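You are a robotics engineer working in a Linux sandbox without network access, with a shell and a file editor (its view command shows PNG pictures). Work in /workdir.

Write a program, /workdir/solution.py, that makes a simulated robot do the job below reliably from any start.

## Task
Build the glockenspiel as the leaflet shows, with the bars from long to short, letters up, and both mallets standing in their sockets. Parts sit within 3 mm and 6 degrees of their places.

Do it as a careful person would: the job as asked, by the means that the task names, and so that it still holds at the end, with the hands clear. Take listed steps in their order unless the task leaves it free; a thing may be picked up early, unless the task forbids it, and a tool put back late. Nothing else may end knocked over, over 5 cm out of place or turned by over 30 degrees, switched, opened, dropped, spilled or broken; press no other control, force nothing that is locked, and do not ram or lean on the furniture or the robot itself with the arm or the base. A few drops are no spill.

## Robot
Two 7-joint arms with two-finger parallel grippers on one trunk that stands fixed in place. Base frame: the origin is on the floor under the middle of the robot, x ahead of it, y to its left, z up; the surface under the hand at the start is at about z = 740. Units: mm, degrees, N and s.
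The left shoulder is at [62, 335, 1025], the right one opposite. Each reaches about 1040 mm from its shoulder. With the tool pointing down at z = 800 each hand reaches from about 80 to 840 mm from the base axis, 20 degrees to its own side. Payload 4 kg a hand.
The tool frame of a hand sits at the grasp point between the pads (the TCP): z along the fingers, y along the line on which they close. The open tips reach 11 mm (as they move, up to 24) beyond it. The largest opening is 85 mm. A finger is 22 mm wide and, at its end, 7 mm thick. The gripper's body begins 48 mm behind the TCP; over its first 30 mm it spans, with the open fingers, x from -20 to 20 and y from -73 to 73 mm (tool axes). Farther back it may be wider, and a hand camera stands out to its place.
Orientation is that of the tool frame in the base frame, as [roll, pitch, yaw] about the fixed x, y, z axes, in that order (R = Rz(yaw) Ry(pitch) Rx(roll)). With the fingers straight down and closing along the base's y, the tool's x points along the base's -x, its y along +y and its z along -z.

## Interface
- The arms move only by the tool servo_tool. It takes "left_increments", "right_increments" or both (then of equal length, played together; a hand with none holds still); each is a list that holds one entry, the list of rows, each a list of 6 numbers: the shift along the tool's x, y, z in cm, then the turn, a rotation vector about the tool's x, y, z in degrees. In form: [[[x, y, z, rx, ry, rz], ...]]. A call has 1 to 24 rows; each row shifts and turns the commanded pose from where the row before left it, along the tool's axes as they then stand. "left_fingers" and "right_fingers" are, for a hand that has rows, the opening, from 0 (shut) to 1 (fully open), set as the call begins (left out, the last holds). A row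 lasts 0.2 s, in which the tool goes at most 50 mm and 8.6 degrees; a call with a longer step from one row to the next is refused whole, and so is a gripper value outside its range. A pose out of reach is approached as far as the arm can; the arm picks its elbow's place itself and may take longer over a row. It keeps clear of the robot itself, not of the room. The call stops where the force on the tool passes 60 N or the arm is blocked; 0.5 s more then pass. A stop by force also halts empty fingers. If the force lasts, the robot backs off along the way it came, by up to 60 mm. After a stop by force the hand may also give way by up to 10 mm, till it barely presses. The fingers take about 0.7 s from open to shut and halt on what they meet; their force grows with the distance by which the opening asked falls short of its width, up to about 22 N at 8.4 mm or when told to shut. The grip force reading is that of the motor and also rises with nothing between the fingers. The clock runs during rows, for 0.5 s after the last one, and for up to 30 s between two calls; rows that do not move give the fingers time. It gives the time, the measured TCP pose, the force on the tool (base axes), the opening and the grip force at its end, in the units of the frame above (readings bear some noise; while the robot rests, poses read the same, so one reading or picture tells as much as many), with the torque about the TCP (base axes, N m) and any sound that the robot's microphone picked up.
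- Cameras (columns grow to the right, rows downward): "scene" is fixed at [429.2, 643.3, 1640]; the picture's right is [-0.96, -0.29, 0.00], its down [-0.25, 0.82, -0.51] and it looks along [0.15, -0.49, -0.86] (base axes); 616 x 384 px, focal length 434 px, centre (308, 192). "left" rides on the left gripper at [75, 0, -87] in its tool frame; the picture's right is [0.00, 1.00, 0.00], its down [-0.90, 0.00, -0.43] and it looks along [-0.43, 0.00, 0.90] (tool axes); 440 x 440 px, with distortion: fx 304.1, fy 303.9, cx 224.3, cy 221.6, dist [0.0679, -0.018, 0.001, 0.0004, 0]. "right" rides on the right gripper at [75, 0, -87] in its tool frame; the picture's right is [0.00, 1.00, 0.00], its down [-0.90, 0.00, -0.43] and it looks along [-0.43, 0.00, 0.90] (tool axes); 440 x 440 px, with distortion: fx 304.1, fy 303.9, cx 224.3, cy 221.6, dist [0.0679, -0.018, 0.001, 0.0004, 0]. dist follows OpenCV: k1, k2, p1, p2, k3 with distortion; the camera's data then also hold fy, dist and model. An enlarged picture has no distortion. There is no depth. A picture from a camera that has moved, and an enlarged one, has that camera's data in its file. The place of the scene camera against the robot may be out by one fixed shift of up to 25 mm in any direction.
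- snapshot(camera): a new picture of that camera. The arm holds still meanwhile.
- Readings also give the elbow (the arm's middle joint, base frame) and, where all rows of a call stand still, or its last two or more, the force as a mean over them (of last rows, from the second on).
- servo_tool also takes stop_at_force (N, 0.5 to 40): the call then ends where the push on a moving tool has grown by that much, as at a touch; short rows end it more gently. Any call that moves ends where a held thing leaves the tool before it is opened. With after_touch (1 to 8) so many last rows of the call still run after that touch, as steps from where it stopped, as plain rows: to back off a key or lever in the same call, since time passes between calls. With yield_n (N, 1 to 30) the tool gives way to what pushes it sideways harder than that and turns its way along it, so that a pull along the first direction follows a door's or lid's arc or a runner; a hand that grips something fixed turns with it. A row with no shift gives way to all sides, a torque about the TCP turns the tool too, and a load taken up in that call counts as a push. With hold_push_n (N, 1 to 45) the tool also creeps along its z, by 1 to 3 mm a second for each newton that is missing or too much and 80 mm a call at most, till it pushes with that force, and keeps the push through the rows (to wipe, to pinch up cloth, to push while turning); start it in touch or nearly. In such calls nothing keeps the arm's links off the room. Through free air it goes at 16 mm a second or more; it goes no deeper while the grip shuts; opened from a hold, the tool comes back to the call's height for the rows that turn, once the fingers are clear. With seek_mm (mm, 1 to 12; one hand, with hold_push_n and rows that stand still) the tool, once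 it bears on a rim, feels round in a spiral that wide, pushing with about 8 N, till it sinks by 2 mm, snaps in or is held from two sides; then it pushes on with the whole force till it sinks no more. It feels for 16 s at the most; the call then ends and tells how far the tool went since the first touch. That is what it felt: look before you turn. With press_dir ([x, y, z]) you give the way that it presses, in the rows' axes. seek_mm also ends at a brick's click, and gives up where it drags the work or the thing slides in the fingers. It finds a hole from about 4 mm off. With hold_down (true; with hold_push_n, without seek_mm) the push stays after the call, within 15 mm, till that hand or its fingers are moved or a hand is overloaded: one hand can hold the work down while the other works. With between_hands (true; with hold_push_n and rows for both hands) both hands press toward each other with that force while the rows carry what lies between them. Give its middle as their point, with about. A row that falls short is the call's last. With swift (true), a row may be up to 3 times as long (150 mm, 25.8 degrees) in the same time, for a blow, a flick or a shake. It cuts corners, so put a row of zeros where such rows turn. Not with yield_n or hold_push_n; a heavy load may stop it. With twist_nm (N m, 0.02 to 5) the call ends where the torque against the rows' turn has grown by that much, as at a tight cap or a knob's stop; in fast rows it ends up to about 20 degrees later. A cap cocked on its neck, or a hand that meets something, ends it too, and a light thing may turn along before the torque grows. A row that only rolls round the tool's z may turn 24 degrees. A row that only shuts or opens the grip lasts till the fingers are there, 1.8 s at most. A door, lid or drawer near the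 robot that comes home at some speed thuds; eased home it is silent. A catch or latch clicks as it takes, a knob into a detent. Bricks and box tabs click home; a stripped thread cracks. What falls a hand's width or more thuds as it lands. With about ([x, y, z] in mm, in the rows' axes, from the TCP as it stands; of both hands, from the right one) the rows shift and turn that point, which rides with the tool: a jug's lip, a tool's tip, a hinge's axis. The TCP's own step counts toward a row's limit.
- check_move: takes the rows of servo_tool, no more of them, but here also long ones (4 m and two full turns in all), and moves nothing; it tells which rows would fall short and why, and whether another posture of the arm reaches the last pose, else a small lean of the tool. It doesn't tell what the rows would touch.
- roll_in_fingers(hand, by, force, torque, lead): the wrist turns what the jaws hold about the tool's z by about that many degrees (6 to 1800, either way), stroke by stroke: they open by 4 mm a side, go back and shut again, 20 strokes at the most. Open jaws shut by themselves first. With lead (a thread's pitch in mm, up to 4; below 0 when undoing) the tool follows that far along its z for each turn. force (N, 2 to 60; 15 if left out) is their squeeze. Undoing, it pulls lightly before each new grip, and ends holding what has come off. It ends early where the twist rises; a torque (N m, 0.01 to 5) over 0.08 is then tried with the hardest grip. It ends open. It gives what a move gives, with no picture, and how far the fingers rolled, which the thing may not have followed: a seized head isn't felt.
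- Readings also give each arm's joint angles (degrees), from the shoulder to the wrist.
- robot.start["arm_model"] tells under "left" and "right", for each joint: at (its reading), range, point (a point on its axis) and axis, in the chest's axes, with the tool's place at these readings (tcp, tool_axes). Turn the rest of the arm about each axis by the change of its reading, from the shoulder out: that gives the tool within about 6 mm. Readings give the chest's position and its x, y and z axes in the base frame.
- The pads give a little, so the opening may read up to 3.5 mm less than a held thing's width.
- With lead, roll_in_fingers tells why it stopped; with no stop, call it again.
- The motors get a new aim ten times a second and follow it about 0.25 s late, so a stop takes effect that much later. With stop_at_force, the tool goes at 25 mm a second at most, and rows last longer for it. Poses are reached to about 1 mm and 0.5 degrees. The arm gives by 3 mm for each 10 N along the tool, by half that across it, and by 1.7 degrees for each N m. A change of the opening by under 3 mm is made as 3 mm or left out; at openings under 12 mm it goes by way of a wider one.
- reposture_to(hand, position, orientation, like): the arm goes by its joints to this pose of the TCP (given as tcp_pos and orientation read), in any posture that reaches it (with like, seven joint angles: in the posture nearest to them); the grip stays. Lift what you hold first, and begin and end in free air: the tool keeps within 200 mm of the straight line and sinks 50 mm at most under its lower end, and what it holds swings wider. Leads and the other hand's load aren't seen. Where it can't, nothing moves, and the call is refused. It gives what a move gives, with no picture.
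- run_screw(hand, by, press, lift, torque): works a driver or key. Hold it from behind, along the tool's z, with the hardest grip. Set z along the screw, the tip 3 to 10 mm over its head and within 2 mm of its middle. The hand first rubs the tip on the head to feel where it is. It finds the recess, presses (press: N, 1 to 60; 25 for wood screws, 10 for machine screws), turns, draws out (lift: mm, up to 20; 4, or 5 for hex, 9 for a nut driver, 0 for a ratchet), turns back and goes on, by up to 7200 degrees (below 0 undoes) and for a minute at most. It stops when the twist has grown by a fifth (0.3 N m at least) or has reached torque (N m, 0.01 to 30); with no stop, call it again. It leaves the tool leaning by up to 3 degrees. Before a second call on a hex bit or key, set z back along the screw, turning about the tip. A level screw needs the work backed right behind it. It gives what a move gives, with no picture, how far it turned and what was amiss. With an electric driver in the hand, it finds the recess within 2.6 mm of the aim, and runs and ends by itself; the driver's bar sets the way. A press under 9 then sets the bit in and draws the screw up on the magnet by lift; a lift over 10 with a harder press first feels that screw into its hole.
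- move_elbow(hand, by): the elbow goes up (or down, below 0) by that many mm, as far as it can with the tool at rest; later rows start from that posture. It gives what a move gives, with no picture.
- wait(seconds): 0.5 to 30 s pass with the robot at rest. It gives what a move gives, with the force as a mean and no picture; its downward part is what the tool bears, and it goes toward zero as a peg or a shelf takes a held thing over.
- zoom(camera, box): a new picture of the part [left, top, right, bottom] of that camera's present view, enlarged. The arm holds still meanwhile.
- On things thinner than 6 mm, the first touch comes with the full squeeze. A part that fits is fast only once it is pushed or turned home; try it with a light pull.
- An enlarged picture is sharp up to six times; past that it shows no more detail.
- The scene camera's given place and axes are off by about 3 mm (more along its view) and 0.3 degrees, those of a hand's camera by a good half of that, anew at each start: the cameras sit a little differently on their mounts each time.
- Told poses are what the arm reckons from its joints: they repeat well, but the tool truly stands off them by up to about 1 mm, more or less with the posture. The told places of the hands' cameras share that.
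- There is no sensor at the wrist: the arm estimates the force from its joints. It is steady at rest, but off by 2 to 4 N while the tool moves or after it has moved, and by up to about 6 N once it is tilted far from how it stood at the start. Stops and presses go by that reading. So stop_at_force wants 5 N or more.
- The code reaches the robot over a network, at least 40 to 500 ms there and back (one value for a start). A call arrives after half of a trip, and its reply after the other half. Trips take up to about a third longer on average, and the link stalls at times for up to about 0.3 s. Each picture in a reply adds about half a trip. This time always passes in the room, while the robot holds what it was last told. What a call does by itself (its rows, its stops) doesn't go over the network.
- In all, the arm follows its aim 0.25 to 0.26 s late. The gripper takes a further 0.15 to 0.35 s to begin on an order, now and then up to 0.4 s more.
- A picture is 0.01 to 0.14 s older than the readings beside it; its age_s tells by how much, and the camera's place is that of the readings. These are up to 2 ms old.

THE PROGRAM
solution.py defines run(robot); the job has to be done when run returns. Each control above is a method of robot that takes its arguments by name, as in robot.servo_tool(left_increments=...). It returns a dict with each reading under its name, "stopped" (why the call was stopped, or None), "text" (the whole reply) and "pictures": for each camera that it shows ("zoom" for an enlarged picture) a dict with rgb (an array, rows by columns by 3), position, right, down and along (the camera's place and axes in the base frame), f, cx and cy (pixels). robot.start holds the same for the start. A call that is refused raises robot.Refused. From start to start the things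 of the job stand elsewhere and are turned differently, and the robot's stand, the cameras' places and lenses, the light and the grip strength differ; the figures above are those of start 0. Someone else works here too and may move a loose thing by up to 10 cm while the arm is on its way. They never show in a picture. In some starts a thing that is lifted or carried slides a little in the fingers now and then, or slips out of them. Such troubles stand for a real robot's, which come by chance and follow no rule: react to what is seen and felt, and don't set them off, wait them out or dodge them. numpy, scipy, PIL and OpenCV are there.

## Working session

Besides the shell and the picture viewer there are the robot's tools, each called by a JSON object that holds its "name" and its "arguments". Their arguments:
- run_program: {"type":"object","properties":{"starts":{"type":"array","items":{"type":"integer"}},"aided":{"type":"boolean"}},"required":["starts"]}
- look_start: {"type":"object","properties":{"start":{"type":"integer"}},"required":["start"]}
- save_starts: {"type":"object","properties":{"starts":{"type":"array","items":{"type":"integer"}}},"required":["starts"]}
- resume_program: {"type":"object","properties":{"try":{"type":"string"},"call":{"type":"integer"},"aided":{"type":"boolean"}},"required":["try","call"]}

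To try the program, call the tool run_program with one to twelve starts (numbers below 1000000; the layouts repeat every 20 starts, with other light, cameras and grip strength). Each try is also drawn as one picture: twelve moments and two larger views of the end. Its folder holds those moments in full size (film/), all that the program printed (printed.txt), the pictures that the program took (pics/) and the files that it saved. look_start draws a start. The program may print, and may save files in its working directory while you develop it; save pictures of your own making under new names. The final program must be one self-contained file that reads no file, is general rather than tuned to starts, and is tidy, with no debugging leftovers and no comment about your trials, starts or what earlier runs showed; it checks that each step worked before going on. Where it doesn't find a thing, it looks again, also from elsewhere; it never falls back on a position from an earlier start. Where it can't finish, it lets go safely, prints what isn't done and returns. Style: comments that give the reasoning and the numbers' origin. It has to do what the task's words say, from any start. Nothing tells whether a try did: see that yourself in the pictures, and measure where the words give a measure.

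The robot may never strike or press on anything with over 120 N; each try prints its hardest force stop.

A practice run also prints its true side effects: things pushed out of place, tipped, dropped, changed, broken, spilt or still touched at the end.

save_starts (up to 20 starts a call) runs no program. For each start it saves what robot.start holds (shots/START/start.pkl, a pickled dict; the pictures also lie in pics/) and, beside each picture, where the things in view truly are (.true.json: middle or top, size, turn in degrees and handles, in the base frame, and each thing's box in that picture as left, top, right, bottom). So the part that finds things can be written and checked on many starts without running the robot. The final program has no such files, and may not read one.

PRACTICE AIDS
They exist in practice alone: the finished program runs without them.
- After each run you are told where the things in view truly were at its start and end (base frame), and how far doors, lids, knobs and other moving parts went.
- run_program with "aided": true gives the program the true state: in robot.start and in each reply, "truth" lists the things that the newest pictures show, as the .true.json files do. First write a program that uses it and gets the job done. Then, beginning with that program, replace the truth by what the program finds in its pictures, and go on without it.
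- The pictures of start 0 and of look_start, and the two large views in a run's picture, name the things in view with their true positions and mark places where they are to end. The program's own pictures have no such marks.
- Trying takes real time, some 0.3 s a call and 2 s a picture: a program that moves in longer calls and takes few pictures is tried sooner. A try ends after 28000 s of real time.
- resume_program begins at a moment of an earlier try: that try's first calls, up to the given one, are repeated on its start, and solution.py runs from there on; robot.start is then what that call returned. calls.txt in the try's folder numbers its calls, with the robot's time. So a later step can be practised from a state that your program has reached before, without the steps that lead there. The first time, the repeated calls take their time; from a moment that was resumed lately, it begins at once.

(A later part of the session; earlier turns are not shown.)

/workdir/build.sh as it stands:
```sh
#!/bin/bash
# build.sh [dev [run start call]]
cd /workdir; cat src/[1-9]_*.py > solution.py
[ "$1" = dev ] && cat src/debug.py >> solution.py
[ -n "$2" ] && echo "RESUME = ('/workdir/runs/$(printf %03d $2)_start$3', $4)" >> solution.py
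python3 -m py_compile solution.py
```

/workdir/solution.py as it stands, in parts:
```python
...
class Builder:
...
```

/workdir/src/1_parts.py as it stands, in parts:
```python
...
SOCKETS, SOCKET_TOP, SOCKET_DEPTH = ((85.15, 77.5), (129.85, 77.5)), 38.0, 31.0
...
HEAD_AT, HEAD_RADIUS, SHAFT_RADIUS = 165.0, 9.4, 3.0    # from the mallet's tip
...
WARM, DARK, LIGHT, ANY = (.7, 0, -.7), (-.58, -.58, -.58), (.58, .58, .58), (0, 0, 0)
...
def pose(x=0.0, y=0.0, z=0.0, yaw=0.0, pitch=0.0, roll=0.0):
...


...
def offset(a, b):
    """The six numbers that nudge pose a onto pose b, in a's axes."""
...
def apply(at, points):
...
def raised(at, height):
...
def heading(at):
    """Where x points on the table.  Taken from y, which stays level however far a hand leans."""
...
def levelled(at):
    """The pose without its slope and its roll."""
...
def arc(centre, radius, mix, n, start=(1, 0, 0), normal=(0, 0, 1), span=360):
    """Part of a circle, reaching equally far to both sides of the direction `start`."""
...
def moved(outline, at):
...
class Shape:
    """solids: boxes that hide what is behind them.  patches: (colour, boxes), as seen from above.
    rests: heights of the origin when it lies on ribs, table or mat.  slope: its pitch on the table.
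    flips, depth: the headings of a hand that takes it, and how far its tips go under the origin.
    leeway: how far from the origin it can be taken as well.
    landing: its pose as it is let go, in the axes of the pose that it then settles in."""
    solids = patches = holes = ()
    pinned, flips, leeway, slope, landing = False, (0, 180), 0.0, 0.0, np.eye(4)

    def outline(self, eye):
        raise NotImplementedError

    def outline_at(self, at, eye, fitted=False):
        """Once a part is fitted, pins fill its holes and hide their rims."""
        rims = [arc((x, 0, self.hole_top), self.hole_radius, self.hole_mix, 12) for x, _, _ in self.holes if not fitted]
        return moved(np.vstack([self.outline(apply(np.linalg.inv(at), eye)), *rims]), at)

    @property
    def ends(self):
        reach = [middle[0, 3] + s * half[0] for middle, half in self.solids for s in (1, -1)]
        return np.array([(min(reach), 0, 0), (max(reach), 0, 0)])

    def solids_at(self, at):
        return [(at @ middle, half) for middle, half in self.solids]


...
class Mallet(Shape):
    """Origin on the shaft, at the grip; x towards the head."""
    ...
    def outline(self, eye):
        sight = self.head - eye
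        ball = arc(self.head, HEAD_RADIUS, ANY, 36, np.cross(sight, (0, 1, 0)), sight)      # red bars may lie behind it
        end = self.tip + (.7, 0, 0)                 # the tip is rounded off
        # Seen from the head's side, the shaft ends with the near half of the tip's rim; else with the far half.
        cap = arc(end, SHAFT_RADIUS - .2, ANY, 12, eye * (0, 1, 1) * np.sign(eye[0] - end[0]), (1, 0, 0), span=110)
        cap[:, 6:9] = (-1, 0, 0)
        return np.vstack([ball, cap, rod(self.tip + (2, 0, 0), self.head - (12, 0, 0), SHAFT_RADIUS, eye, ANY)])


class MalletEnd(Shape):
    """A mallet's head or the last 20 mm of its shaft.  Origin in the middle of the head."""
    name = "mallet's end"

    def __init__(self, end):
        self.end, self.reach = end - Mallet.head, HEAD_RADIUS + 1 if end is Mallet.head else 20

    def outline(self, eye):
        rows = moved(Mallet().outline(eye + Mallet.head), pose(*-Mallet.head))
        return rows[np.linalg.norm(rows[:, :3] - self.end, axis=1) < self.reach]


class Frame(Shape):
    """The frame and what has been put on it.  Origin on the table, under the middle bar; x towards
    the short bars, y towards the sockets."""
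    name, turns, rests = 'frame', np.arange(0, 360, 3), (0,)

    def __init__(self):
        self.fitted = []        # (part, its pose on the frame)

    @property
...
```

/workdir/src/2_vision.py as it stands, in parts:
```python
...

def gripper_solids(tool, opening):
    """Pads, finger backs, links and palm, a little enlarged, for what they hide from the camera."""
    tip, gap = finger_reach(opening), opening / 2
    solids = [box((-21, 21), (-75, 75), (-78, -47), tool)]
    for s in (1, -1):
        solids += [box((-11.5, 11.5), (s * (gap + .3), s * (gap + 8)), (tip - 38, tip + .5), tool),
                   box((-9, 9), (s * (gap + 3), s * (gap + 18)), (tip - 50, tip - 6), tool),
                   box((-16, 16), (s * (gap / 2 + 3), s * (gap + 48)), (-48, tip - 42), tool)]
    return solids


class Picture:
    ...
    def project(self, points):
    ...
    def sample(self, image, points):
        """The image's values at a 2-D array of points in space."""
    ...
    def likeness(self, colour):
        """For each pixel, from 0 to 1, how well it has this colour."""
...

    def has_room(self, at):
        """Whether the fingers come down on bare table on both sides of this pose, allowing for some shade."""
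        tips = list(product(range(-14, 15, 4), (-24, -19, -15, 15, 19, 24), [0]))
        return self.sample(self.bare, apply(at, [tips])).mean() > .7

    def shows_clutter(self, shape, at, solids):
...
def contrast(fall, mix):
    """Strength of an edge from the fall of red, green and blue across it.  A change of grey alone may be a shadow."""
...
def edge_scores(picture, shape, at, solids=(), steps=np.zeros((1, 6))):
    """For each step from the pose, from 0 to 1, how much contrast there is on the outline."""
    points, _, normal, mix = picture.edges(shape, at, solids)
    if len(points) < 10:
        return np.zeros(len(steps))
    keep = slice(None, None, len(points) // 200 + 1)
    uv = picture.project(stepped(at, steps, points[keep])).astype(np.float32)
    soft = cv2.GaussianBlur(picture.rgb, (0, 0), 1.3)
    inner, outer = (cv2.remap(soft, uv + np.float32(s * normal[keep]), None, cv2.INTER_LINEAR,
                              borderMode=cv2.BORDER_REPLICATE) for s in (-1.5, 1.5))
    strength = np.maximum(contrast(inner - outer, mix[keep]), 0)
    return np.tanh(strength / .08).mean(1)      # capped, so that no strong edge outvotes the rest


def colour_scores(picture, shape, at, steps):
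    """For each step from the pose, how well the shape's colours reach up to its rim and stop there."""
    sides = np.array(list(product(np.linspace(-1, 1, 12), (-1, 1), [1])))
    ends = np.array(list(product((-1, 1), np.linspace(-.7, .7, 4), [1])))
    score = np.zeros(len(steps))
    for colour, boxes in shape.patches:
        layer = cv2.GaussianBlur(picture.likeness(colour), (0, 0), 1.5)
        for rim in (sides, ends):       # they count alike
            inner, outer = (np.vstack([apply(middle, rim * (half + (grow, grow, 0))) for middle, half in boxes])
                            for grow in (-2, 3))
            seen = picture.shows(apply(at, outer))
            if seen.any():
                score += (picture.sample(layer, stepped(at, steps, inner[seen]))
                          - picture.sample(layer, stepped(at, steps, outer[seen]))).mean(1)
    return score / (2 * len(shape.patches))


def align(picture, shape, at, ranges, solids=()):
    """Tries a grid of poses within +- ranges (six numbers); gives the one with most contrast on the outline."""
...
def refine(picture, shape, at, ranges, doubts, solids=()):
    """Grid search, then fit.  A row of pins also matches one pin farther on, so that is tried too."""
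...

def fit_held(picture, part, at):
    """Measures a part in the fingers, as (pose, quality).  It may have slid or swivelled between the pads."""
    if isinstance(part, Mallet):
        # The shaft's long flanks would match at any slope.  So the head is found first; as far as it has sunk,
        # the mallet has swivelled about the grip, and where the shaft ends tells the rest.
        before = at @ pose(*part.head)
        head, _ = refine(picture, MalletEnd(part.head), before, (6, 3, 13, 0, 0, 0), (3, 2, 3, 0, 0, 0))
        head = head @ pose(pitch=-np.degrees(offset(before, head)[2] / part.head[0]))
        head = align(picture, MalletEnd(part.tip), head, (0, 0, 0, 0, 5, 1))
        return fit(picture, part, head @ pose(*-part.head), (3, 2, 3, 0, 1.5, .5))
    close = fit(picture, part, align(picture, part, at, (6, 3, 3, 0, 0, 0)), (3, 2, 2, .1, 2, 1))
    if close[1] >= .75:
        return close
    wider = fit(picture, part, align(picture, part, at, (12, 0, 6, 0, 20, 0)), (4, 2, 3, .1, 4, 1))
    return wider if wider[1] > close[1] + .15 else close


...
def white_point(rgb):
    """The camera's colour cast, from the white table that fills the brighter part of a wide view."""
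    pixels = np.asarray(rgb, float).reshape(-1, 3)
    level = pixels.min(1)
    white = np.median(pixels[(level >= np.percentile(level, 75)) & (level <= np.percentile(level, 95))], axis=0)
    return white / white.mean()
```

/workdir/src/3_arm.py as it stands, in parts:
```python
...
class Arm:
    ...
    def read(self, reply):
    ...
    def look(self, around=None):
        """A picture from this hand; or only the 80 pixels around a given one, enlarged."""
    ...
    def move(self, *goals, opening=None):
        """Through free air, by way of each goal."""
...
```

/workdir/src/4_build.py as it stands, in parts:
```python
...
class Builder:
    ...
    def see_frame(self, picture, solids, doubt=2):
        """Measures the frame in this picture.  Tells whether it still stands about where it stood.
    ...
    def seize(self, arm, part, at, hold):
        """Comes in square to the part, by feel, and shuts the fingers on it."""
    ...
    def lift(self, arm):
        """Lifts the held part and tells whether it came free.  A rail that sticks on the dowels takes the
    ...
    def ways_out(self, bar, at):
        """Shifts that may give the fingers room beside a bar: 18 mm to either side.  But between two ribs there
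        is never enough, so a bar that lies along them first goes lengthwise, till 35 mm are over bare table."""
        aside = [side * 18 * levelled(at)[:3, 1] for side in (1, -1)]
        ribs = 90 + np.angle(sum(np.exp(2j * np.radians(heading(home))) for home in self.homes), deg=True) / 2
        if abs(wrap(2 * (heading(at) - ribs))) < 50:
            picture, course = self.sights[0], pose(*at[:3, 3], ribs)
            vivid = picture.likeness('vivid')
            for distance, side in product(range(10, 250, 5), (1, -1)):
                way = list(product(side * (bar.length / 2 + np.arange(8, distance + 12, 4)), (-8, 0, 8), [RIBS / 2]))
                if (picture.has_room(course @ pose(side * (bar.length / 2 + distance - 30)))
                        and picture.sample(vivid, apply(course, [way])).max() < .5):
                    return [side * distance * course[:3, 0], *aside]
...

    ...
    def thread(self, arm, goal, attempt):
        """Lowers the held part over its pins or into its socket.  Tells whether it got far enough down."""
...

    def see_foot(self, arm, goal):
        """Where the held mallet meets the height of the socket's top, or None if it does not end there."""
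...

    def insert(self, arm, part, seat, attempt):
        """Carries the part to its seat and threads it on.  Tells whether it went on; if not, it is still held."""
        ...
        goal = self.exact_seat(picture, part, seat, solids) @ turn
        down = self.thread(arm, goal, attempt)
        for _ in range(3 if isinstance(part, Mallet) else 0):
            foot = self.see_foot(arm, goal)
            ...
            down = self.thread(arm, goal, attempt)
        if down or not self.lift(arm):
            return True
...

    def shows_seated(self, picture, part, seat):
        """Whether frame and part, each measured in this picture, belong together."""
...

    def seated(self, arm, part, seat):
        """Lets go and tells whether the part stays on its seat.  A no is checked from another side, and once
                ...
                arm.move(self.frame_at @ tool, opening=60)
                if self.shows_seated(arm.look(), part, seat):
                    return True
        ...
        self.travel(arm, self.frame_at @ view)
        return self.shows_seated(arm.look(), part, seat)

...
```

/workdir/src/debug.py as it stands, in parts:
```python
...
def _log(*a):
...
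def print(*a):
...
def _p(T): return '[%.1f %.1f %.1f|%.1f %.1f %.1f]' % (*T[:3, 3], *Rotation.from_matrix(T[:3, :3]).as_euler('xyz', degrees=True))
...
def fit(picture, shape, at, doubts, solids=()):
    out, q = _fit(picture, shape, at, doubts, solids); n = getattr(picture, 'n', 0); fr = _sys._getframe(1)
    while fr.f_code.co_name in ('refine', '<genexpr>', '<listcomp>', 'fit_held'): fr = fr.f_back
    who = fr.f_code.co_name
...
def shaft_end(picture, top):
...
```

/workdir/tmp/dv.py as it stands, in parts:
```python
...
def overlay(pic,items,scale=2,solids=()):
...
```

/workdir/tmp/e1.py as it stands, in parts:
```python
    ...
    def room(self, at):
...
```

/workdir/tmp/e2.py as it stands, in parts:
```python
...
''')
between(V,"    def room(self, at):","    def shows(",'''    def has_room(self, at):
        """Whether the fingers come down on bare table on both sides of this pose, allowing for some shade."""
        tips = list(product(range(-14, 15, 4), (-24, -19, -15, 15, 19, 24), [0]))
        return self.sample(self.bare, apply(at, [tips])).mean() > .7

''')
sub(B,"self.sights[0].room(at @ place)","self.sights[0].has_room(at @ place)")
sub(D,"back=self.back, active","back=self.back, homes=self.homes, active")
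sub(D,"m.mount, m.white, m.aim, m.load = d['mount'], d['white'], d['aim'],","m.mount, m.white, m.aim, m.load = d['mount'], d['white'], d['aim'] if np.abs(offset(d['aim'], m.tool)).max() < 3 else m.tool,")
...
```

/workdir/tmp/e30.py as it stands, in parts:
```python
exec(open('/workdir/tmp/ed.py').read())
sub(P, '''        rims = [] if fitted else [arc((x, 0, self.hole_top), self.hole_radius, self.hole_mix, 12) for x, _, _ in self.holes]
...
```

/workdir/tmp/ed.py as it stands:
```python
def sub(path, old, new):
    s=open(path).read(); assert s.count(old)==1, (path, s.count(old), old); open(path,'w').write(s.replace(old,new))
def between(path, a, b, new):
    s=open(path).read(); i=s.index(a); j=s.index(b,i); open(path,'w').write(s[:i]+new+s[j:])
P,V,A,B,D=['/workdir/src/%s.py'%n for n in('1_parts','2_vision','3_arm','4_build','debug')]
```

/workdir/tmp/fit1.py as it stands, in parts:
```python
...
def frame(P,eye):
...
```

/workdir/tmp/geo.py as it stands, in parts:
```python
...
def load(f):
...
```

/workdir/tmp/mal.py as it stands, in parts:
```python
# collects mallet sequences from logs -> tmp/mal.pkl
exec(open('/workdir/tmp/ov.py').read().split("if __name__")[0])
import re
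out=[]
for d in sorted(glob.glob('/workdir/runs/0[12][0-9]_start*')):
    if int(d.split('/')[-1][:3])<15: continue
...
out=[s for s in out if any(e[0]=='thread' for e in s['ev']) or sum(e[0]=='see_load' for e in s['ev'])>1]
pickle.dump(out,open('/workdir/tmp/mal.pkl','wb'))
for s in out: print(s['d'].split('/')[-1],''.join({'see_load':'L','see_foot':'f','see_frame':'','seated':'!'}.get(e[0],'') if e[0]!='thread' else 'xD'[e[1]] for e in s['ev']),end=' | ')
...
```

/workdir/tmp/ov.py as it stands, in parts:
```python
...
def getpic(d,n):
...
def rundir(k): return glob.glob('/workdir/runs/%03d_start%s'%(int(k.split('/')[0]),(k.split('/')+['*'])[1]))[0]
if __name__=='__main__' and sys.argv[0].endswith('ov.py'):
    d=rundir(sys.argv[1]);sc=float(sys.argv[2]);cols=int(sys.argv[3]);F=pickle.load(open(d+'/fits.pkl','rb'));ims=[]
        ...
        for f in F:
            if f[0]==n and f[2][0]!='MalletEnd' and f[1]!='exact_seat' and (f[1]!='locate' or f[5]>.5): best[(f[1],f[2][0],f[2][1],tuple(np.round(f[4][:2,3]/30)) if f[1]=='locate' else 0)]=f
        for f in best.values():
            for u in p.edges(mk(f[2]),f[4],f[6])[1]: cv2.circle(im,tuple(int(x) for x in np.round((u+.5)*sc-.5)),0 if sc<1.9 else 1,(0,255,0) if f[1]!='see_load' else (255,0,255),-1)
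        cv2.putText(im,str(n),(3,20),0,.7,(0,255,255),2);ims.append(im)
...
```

View /workdir/tmp/a.png

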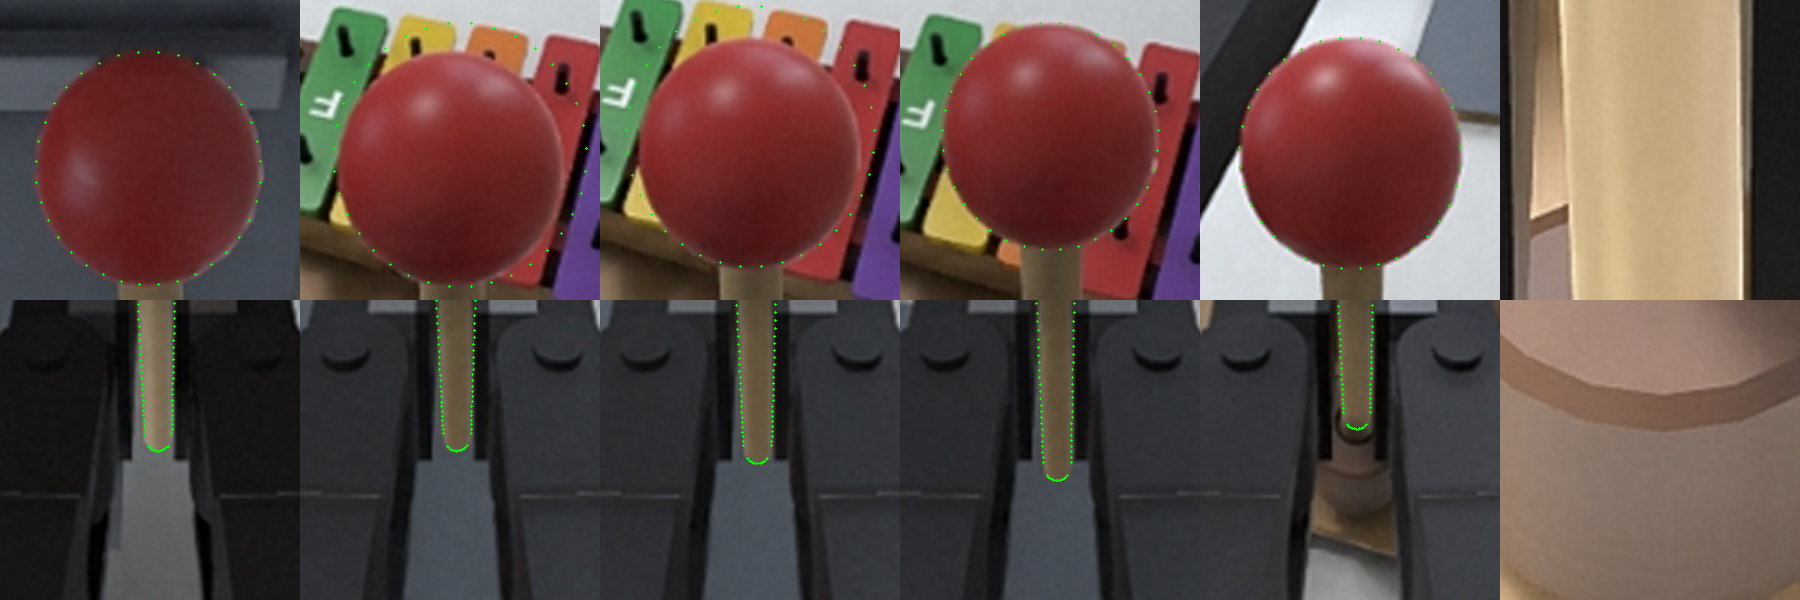

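```bash
cd /workdir && cat > tmp/e31.py <<'EOF'
exec(open('/workdir/tmp/ed.py').read())
sub(P, '''    leeway: how far from the origin it can be taken as well.
''', '''    leeway: how far from the origin it can be taken as well.  lining: a colour that lies all along its outline.
''')
sub(P, '''    pinned, flips, leeway, slope, landing = False, (0, 180), 0.0, 0.0, np.eye(4)
''', '''    pinned, flips, leeway, slope, landing, lining = False, (0, 180), 0.0, 0.0, np.eye(4), None
''')
between(P, '''class MalletEnd(Shape):''', '''class Frame(Shape):''', '''class MalletHead(Shape):
    """Origin in the middle of the head."""
    name, lining = "mallet's head", 'red'

    def outline(self, eye):
        return arc((0, 0, 0), HEAD_RADIUS, ANY, 36, np.cross(eye, (0, 1, 0)), eye)      # red bars may lie behind it


class MalletTip(Shape):
    """The last 20 mm of a mallet's shaft.  Origin in the middle of the head, which it swings about."""
    name = "mallet's tip"

    def outline(self, eye):
        rows = moved(Mallet().outline(eye + Mallet.head), pose(*-Mallet.head))
        return rows[rows[:, 0] < 20 - HEAD_AT]


''')
sub(P, '''        sight = self.head - eye
        ball = arc(self.head, HEAD_RADIUS, ANY, 36, np.cross(sight, (0, 1, 0)), sight)      # red bars may lie behind it
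''', '''        ball = MalletHead().outline_at(pose(*self.head), eye)
''')
between(V, '''    soft = cv2.GaussianBlur(picture.rgb, (0, 0), 1.3)
''', '''

def colour_scores''', '''    inner, outer = (uv + np.float32(s * normal[keep]) for s in (-1.5, 1.5))
    soft = cv2.GaussianBlur(picture.rgb, (0, 0), 1.3)
    fall = pixels(soft, inner) - pixels(soft, outer)
    scores = np.tanh(np.maximum(contrast(fall, mix[keep]), 0) / .08)    # capped: no strong edge outvotes the rest
    if shape.lining:
        scores *= pixels(picture.likeness(shape.lining), inner)
    return scores.mean(1)
''')
sub(V, '''def gripper_solids(tool, opening):''', '''def pixels(image, uv):
    """The image's values at a 2-D array of places in it; beyond its border, those of the border."""
    return cv2.remap(image, uv, None, cv2.INTER_LINEAR, borderMode=cv2.BORDER_REPLICATE)


def gripper_solids(tool, opening):''')
between(V, '''def fit_held(picture, part, at):''', '''    close = fit(picture, part, align(''', '''def held_head(picture, at):
    """Where a held mallet's head is, as a pose like the mallet's.  A swivel moves it most along z."""
    return refine(picture, MalletHead(), at @ pose(*Mallet.head), (6, 3, 13, 0, 0, 0), (3, 2, 3, 0, 0, 0))[0]


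def fit_held(picture, part, at):
    """Measures a part in the fingers, as (pose, quality).  It may have slid or swivelled between the pads."""
    if isinstance(part, Mallet):
        # The shaft's long flanks would match at any slope.  So the head is found first; as far as it has sunk,
        # the mallet has swivelled about the grip, and where the shaft ends tells the rest.
        head = held_head(picture, at)
        head = head @ pose(pitch=-np.degrees(offset(at, head)[2] / part.head[0]))
        head = align(picture, MalletTip(), head, (0, 0, 0, 0, 5, 1))
        return fit(picture, part, head @ pose(*-part.head), (3, 2, 3, 0, 1.5, .5))
''')
sub(V, '''    def has_room(self, at):
        """Whether the fingers come down on bare table on both sides of this pose, allowing for some shade."""
        tips = list(product(range(-14, 15, 4), (-24, -19, -15, 15, 19, 24), [0]))
        return self.sample(self.bare, apply(at, [tips])).mean() > .7
''', '''    def room(self, at):
        """The share of bare table where the fingers come down on both sides of this pose."""
        tips = list(product(range(-14, 15, 4), (-24, -19, -15, 15, 19, 24), [0]))
        return self.sample(self.bare, apply(at, [tips])).mean()

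    def has_room(self, at):
        return self.room(at) > .7       # allowing for some shade
''')
sub(B, '''        """Shifts that may give the fingers room beside a bar: 18 mm to either side.  But between two ribs there
        is never enough, so a bar that lies along them first goes lengthwise, till 35 mm are over bare table."""
        aside = [side * 18 * levelled(at)[:3, 1] for side in (1, -1)]
''', '''        """Shifts that may give the fingers room beside a bar: 18 mm to either side, the freer one first.  But between
        two ribs there is never enough, so a bar along them first goes lengthwise, till 35 mm are over bare table."""
        picture = self.sights[0]
        aside = sorted((side * 18 * levelled(at)[:3, 1] for side in (1, -1)),
                       key=lambda way: -picture.room(pose(*way) @ at))
''')
sub(B, '''            picture, course = self.sights[0], pose(*at[:3, 3], ribs)
            vivid = picture.likeness('vivid')
''', '''            course, vivid = pose(*at[:3, 3], ribs), picture.likeness('vivid')
''')
between(B, '''    def see_foot(self, arm, goal):''', '''    def insert(self, arm''', '''    def see_foot(self, arm, picture, goal):
        """Where a mallet's shaft ends on top of the socket that it has at `goal`, or None; and whether that is in
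        the hole.  A shaft that passes behind the socket seems to end on the rim, 7 mm off."""
        hole = apply(goal, Mallet.tip + (SOCKET_DEPTH, 0, 0))
        foot = shaft_end(arm.look(around=picture.project(hole)), pose(*hole, yaw=heading(arm.tool)))
        return foot, foot is not None and np.linalg.norm(foot - hole) < 3.5

    def plant(self, arm, goal, attempt):
        """Threads a mallet.  If it stops short, its foot and its head tell how it truly sits in the fingers."""
        for _ in range(3):
            down = self.thread(arm, goal, attempt)
            picture = arm.look()
            foot, in_hole = self.see_foot(arm, picture, goal)
            if down or foot is None:        # beside the socket it would go down just as far
                return down and in_hole
            part, held = arm.load
            head = held_head(picture, arm.tool @ held)
            _, aside, under = apply(np.linalg.inv(head), foot) / np.linalg.norm(foot - head[:3, 3])
            at = head @ pose(yaw=-np.degrees(aside), pitch=np.degrees(under)) @ pose(*-part.head)
            arm.load = part, np.linalg.inv(arm.tool) @ at
            arm.move(raised(arm.aim, 12))       # at 3 degrees it jams about so deep
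        return False

''')
between(B, '''        down = self.thread(arm, goal, attempt)
        for _ in range(3 if isinstance''', '''        if down or not self.lift(arm):''', '''        down = self.plant(arm, goal, attempt) if isinstance(part, Mallet) else self.thread(arm, goal, attempt)
''')
between(B, '''    def shows_seated(self, picture, part, seat):''', '''    def seated(self, arm''', '''    def shows_seated(self, arm, part, seat):
        """Whether frame and part, each measured in a new picture, belong together."""
        picture = arm.look()
        if not self.see_frame(picture, part.solids_at(self.frame_at @ seat)):
            return False
        wanted = self.frame_at @ seat
        if isinstance(part, Mallet):
            return self.see_foot(arm, picture, wanted)[1]
        at, quality = fit(picture, part, wanted, (2, 2, 2, 2, 2, 1), self.frame.solids_at(self.frame_at))
        errors = np.linalg.norm(apply(at, part.holes) - apply(wanted, part.holes), axis=1)
        return quality > .55 and (errors < 4.5).all()       # a part that has missed its pins is 15 mm high or 5 aside

''')
sub(B, "if self.shows_seated(arm.look(), part, seat):", "if self.shows_seated(arm, part, seat):")
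sub(B, "return self.shows_seated(arm.look(), part, seat)", "return self.shows_seated(arm, part, seat)")
sub(D, "('refine', '<genexpr>', '<listcomp>', 'fit_held')", "('refine', '<genexpr>', '<listcomp>', 'fit_held', 'held_head')")
sub(V, '''    pixels = np.asarray(rgb, float).reshape(-1, 3)
    level = pixels.min(1)
    white = np.median(pixels[(level''', '''    colours = np.asarray(rgb, float).reshape(-1, 3)
    level = colours.min(1)
    white = np.median(colours[(level''')
EOF
python3 tmp/e31.py && ./build.sh dev && for f in src/[1-4]*.py; do awk -v f=$(basename $f) 'length>120 {print f":"NR":"length": "$0}' $f; done
sed -i "s/f\[2\]\[0\]!='MalletEnd'/f[2][0] not in('MalletEnd','MalletHead')/" tmp/ov.py
sed -i "s/'0\[12\]\[0-9\]_start\*'//; s#runs/0\[12\]\[0-9\]_start#runs/0[123][0-9]_start#" tmp/mal.py; python3 tmp/mal.py | tail -c 300
cat > tmp/m14.py <<'EOF'
# held mallets: head found in camera axes vs first picture of the sequence
exec(open('/workdir/tmp/ov.py').read().split("if __name__")[0])
S=pickle.load(open('/workdir/tmp/mal.pkl','rb'))
def cam(p):
    T=np.eye(4);T[:3,:3]=p.axes.T;T[:3,3]=p.eye;return T
for s in S:
    L=[e for e in s['ev'] if e[0]=='see_load']
    if len(L)<2: continue
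    out=[];first=None
    for e in L:
        p=getpic(s['d'],e[1]);p.blockers=gripper_solids(p.tool,p.opening+8)
        if first is None:
            f=[f for f in s['F'][e] if f[2][0]=='Mallet'];at,q=fit_held(p,Mallet(),f[-1][4]);first=np.linalg.inv(cam(p))@at;held=np.linalg.inv(p.tool)@at;continue
        at,q=fit_held(p,Mallet(),p.tool@held);held=np.linalg.inv(p.tool)@at
        h=held_head(p,at);sc=edge_scores(p,MalletHead(),h)[0]
        o=offset(first,np.linalg.inv(cam(p))@at);out.append('(%.1f %.1f %.1f q%.2f h%.2f)'%(o[0],o[2],o[4],q,sc) if np.abs(o[[0,2,4]]).max()>.9 or q<.6 or sc<.6 else '.')
    print(s['d'].split('/')[-1].replace('_start','/'),''.join(out),end=' ')
EOF
echo; python3 tmp/m14.py | fold -w 220
```

```text
034_start47 LLDf! | 034_start47 LLDf! | 034_start48 LLDf! | 034_start48 LLDf! | 034_start49 LLDf! | 034_start49 LLxfxfxfxLxfxfxfxLDf! | 034_start50 LLDf! | 034_start50 LLDf! | 034_start51 LLDf! | 034_start51 LLDf! | 034_start52 LLDf! | 034_start52 LLDf! | 034_start53 LLDf! | 034_start53 LLDf! | 115

015/0 . 015/0 (-1.3 -0.7 0.3 q0.80 h0.73) 015/19 (-1.2 -1.9 2.7 q0.87 h0.91) 015/19 (-1.2 -0.8 0.7 q0.81 h0.83). 019/10 . 019/10 . 019/11 . 019/11 . 019/13 . 019/15 . 019/15 . 019/16 . 019/16 . 019/17 . 019/17 (-0.2 -0.2
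 0.0 q0.67 h0.59) 020/18 .(-0.3 2.3 0.0 q0.68 h0.60)(-0.2 -0.1 -1.7 q0.70 h0.60) 020/18 . 020/18 . 021/7 . 021/7 . 021/7 . 021/8 . 021/8 (-1.3 -1.2 1.1 q0.84 h0.68). 021/8 (-2.4 -1.4 1.3 q0.88 h0.71) 021/8 . 021/8 . 021/
8 (-0.2 -1.5 2.7 q0.87 h0.70) 021/8 . 023/21 . 023/21 . 023/22 . 023/22 . 023/23 . 023/23 (-0.3 -0.2 2.8 q0.90 h0.79) 023/24 . 023/24 . 023/25 . 023/25 . 023/26 . 023/26 . 023/27 . 023/27 . 024/28 ... 024/28 ... 024/29 .
 024/29 . 024/32 . 024/32 . 024/33 (-0.0 -0.2 0.0 q0.90 h0.55) 024/33 . 024/34 (0.0 5.7 5.5 q0.91 h0.92) 024/34 (0.1 5.8 5.5 q0.88 h0.92)(0.1 5.8 5.9 q0.88 h0.90) 024/40 . 024/40 . 027/35 (-0.4 -1.9 4.0 q0.81 h0.91)(-0.4
 -2.3 6.8 q0.79 h0.91)(-0.4 -2.5 7.3 q0.77 h0.94)(-0.3 -2.4 7.5 q0.79 h0.92) 027/35 (-0.2 -0.4 0.0 q0.51 h0.63) 027/35 . 027/35 . 027/36 . 027/36 . 027/37 . 027/37 . 027/38 . 027/38 (0.1 -0.2 -0.0 q0.67 h0.59) 027/38 (0.
3 -0.1 -0.2 q0.61 h0.47) 027/38 (-0.6 -1.1 1.1 q0.62 h0.44) 027/38 (-0.1 -0.4 0.1 q0.64 h0.53) 027/39 (-2.5 -3.3 5.1 q0.84 h0.92)(-1.2 -3.3 7.2 q0.86 h0.94)(-1.1 -3.3 7.8 q0.86 h0.93)(-1.0 -3.3 8.6 q0.88 h0.92) 027/39 . 
027/39 . 027/41 . 027/41 . 027/42 . 027/42 . 027/43 .... 027/43 . 027/43 (0.4 0.4 -0.2 q0.60 h0.57)(7.2 11.4 -2.9 q0.88 h0.63)(7.2 11.4 -1.5 q0.92 h0.62)(11.3 12.0 5.9 q0.88 h0.73) 027/43 . 027/43 .... 027/43 .. 027/43 .
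.. 030/41 . 030/41 . 031/35 (-0.3 -1.7 3.8 q0.80 h0.91) 031/35 . 032/43 . 032/43 . 033/12 . 033/12 . 033/18 . 033/18 (-0.0 -0.2 0.0 q0.70 h0.49) 033/2 . 033/2 . 033/5 . 033/5 . 034/44 . 034/44 . 034/45 . 034/45 . 034/46 
. 034/46 (-0.2 -0.3 0.0 q0.70 h0.59) 034/47 . 034/47 . 034/48 . 034/48 . 034/49 . 034/49 .(0.2 -0.0 1.6 q0.81 h0.64)(0.0 -0.4 3.9 q0.84 h0.61) 034/50 . 034/50 . 034/51 . 034/51 . 034/52 . 034/52 . 034/53 (-0.1 -0.3 0.1 q
0.83 h0.54) 034/53 (-0.1 -0.3 0.0 q0.83 h0.52) 
```

```bash
cd /workdir && cat > tmp/m15.py <<'EOF'
exec(open('/workdir/tmp/ov.py').read().split("if __name__")[0])
S=pickle.load(open('/workdir/tmp/mal.pkl','rb'));ims=[];lk=[]
for s in S:
    L=[e for e in s['ev'] if e[0]=='see_load']
    if len(L)<2: continue
    held=None
    for e in L:
        p=getpic(s['d'],e[1]);p.blockers=gripper_solids(p.tool,p.opening+8)
        if held is None:
            f=[f for f in s['F'][e] if f[2][0]=='Mallet'];at,q=fit_held(p,Mallet(),f[-1][4]);held=np.linalg.inv(p.tool)@at;continue
        at0=p.tool@held;at,q=fit_held(p,Mallet(),at0);held=np.linalg.inv(p.tool)@at
        h=held_head(p,at);sc=edge_scores(p,MalletHead(),h)[0]
        if sc<.545 or np.linalg.norm(offset(at0,at)[:3])>8:
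            c=np.int32(p.project(h[:3,3])*2);im=overlay(p,[(MalletHead(),h)],2)
            cut=lambda a:np.pad(a,((110,110),(110,110),(0,0)))[c[1]:c[1]+220,c[0]:c[0]+220].copy()
            a=cut(im);cv2.putText(a,s['d'].split('/')[-1].replace('_start','/')+' %d %.2f'%(e[1],sc),(2,14),0,.5,(0,255,255),1);ims.append(a)
            lk.append(cut(cv2.resize(np.uint8(255*p.likeness('red'))[...,None].repeat(3,2),None,fx=2,fy=2)))
cv2.imwrite('/workdir/tmp/a.png',np.vstack([np.hstack(ims[:8]),np.hstack(lk[:8])]));print(len(ims))
EOF
python3 tmp/m15.py
```

```text
7
```

View /workdir/tmp/a.png

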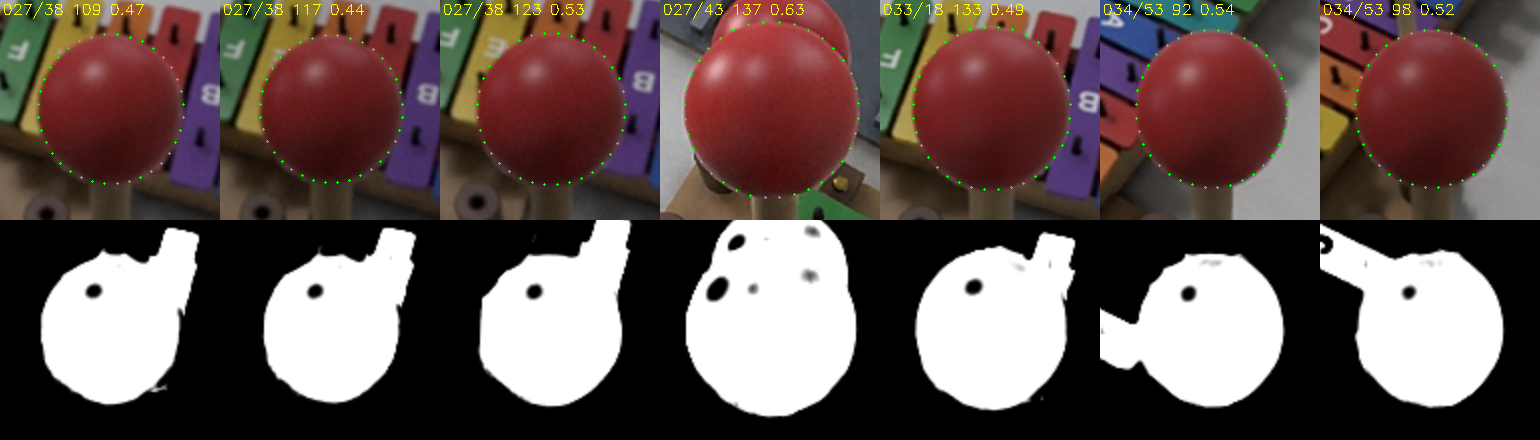

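```bash
cd /workdir && cat >> src/debug.py <<'EOF'
_plant = Builder.plant
def _plant2(self, arm, goal, attempt):
    todo = globals().get('MISFITS', {}).get(_ST['step'], [])
    if todo:
        dz, p = todo.pop(0); part, held = arm.load; _log('DROP misfit', dz, p)
        arm.load = part, held @ pose(*part.tip) @ pose(z=dz, pitch=p) @ pose(*-part.tip)
    r = _plant(self, arm, goal, attempt); _log('<< plant', r, arm.load and _p(arm.load[1])); return r
Builder.plant = _plant2
EOF
grep STATE runs/034_start49/log.txt | tail -7; ./build.sh dev 34 49 $(grep -B0 'STATE.*put_on' runs/034_start49/log.txt | tail -2 | head -1 | awk '{print $3}') && echo "MISFITS={13:[(0,4)],14:[(14,0),(-15,0),(4,-3)]}" >> solution.py; tail -2 solution.py
```

```text
  597 STATE 329 insert
  611 STATE 342 put_on
  634 STATE 351 insert
  659 STATE 367 put_on
  684 STATE 375 insert
  729 STATE 414 insert
  776 STATE 452 insert
RESUME = ('/workdir/runs/034_start49', )
MISFITS={13:[(0,4)],14:[(14,0),(-15,0),(4,-3)]}
```

```bash
cd /workdir && ./build.sh dev 34 49 342 && echo "MISFITS={13:[(0,4)],14:[(14,0),(-15,0),(4,-3)]}" >> solution.py; tail -2 solution.py
```

```text
RESUME = ('/workdir/runs/034_start49', 342)
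MISFITS={13:[(0,4)],14:[(14,0),(-15,0),(4,-3)]}
```

{"name": "resume_program", "arguments": {"try": "034_start49", "call": 342, "aided": true}}

```text
start 49: the program ran to its end; ended at 836 s after 137 calls; force stops 0; side effects: none; picture: runs/035_start49/film.png
truly, at the start (base frame, mm): glockenspiel frame middle [394.0, -106.0, 763.0], turned 179.0 degrees; pin rail middle [401.0, -317.0, 768.0], turned 3.0 degrees; pin rail middle [403.0, -367.0, 768.0], turned 3.0 degrees; long red chime bar middle [500.0, 264.0, 756.0], turned -89.0 degrees; long orange chime bar middle [336.0, 259.0, 756.0], turned -89.0 degrees; long yellow chime bar middle [317.0, -268.0, 756.0], turned -87.0 degrees; long green chime bar middle [338.0, 160.0, 756.0], turned -89.0 degrees; teal chime bar middle [497.0, 364.0, 756.0], turned -89.0 degrees; blue chime bar middle [333.0, 359.0, 756.0], turned -89.0 degrees; purple chime bar middle [502.0, 164.0, 756.0], turned -89.0 degrees; short red chime bar middle [337.0, 209.0, 756.0], turned -89.0 degrees; short orange chime bar middle [498.0, 314.0, 756.0], turned -89.0 degrees; short yellow chime bar middle [334.0, 309.0, 756.0], turned -89.0 degrees; short green chime bar middle [501.0, 214.0, 756.0], turned -89.0 degrees; wooden mallet middle [403.0, -420.0, 757.0], turned -87.0 degrees; wooden mallet middle [405.0, -465.0, 757.0], turned -87.0 degrees
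truly, at the end (base frame, mm): glockenspiel frame middle [394.0, -107.0, 763.0], turned 178.0 degrees; pin rail middle [394.0, -114.0, 784.0], turned -5.0 degrees; pin rail middle [396.0, -56.0, 784.0], turned 2.0 degrees; long red chime bar middle [518.0, -89.0, 786.0], turned 178.0 degrees; long orange chime bar middle [493.0, -88.0, 786.0], turned 178.0 degrees; long yellow chime bar middle [469.0, -88.0, 786.0], turned 178.0 degrees; long green chime bar middle [444.0, -87.0, 786.0], turned 178.0 degrees; teal chime bar middle [420.0, -86.0, 786.0], turned 178.0 degrees; blue chime bar middle [395.0, -85.0, 786.0], turned 178.0 degrees; purple chime bar middle [371.0, -85.0, 786.0], turned 179.0 degrees; short red chime bar middle [346.0, -84.0, 786.0], turned 178.0 degrees; short orange chime bar middle [322.0, -83.0, 786.0], turned 179.0 degrees; short yellow chime bar middle [297.0, -83.0, 786.0], turned 179.0 degrees; short green chime bar middle [273.0, -82.0, 786.0], turned 178.0 degrees; wooden mallet middle [265.0, -159.0, 834.0], turned 40.0 degrees; wooden mallet middle [310.0, -160.0, 834.0], turned 24.0 degrees
the mallet has swivelled in the fingers
The glockenspiel is built.
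```

```bash
cd /workdir && cat > tmp/ml.sh <<'EOF'
#!/bin/bash
# ml.sh run start... : mallet events
r=$1; shift
for s in "$@"; do d=/workdir/runs/$(printf %03d $r)_start$s; t=$(grep -m1 'put_on mallet' $d/log.txt | awk '{print $1}'); echo -n "$s: "
awk -v t=$t '$1+0>=t' $d/log.txt | grep -E "held|see_foot|mallet's (end|head)|<< thread|>> seize|DROP|<< shows_seated|PRINT" | sed -E "s/.*mallet's (end|head) q=([0-9.]+).*/h\2/; s/.*held \[([-0-9.]+) [-0-9.]+ ([-0-9.]+)\|[-0-9.]+ ([-0-9.]+) .*/(\1 \2 \3)/; s/.*fit ([0-9]+) see_foot /\1F/; s/.*thread F.*/X/; s/.*thread T.*/D/; s/.*seize.*/|/; s/.*DROP/DROP/; s/.*shows_seated (.).*/S\1/; s/.*PRINT.* ([^ ]+ [^ ]+)$/\"\1\"/" | tr '\n' ' '; echo; done
EOF
tmp/ml.sh 35 49; grep '<< plant' runs/035_start49/log.txt; python3 tmp/ov.py 35/49 .6 7 $(grep see_foot runs/035_start49/log.txt | awk '{print $3}')
```

```text
49: | h1.00 (1.6 17.1 24.8) h1.00 (2.0 16.8 24.7) DROP misfit 0 4 X 14F[-0.70 -0.30] h1.00 D 16F[-0.40 -0.30] 18F[-1.30 -0.30] ST | h1.00 (1.4 17.5 25.2) h0.95 (2.1 16.3 25.3) DROP misfit 14 0 D 23F[4.40 2.40] h0.88 (-2.5 3.4 12.2) DROP misfit -15 0 D 26F[4.25 1.35] "the fingers" | h1.00 (0.5 17.3 25.0) h0.85 (1.1 16.1 25.0) DROP misfit 4 -3 X 32F[4.10 -1.05] h1.00 D 34F[-0.70 -0.45] 36F[-1.30 -0.90] ST "is built." 
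  707 << plant True [2.2 0.2 16.0|-180.0 24.6 0.0]
  749 << plant False [-3.9 0.4 3.7|-179.9 25.3 0.2]
  769 << plant False [0.7 0.0 18.1|-179.9 12.2 0.3]
  828 << plant True [1.4 0.4 16.8|179.9 24.9 -0.1]
```

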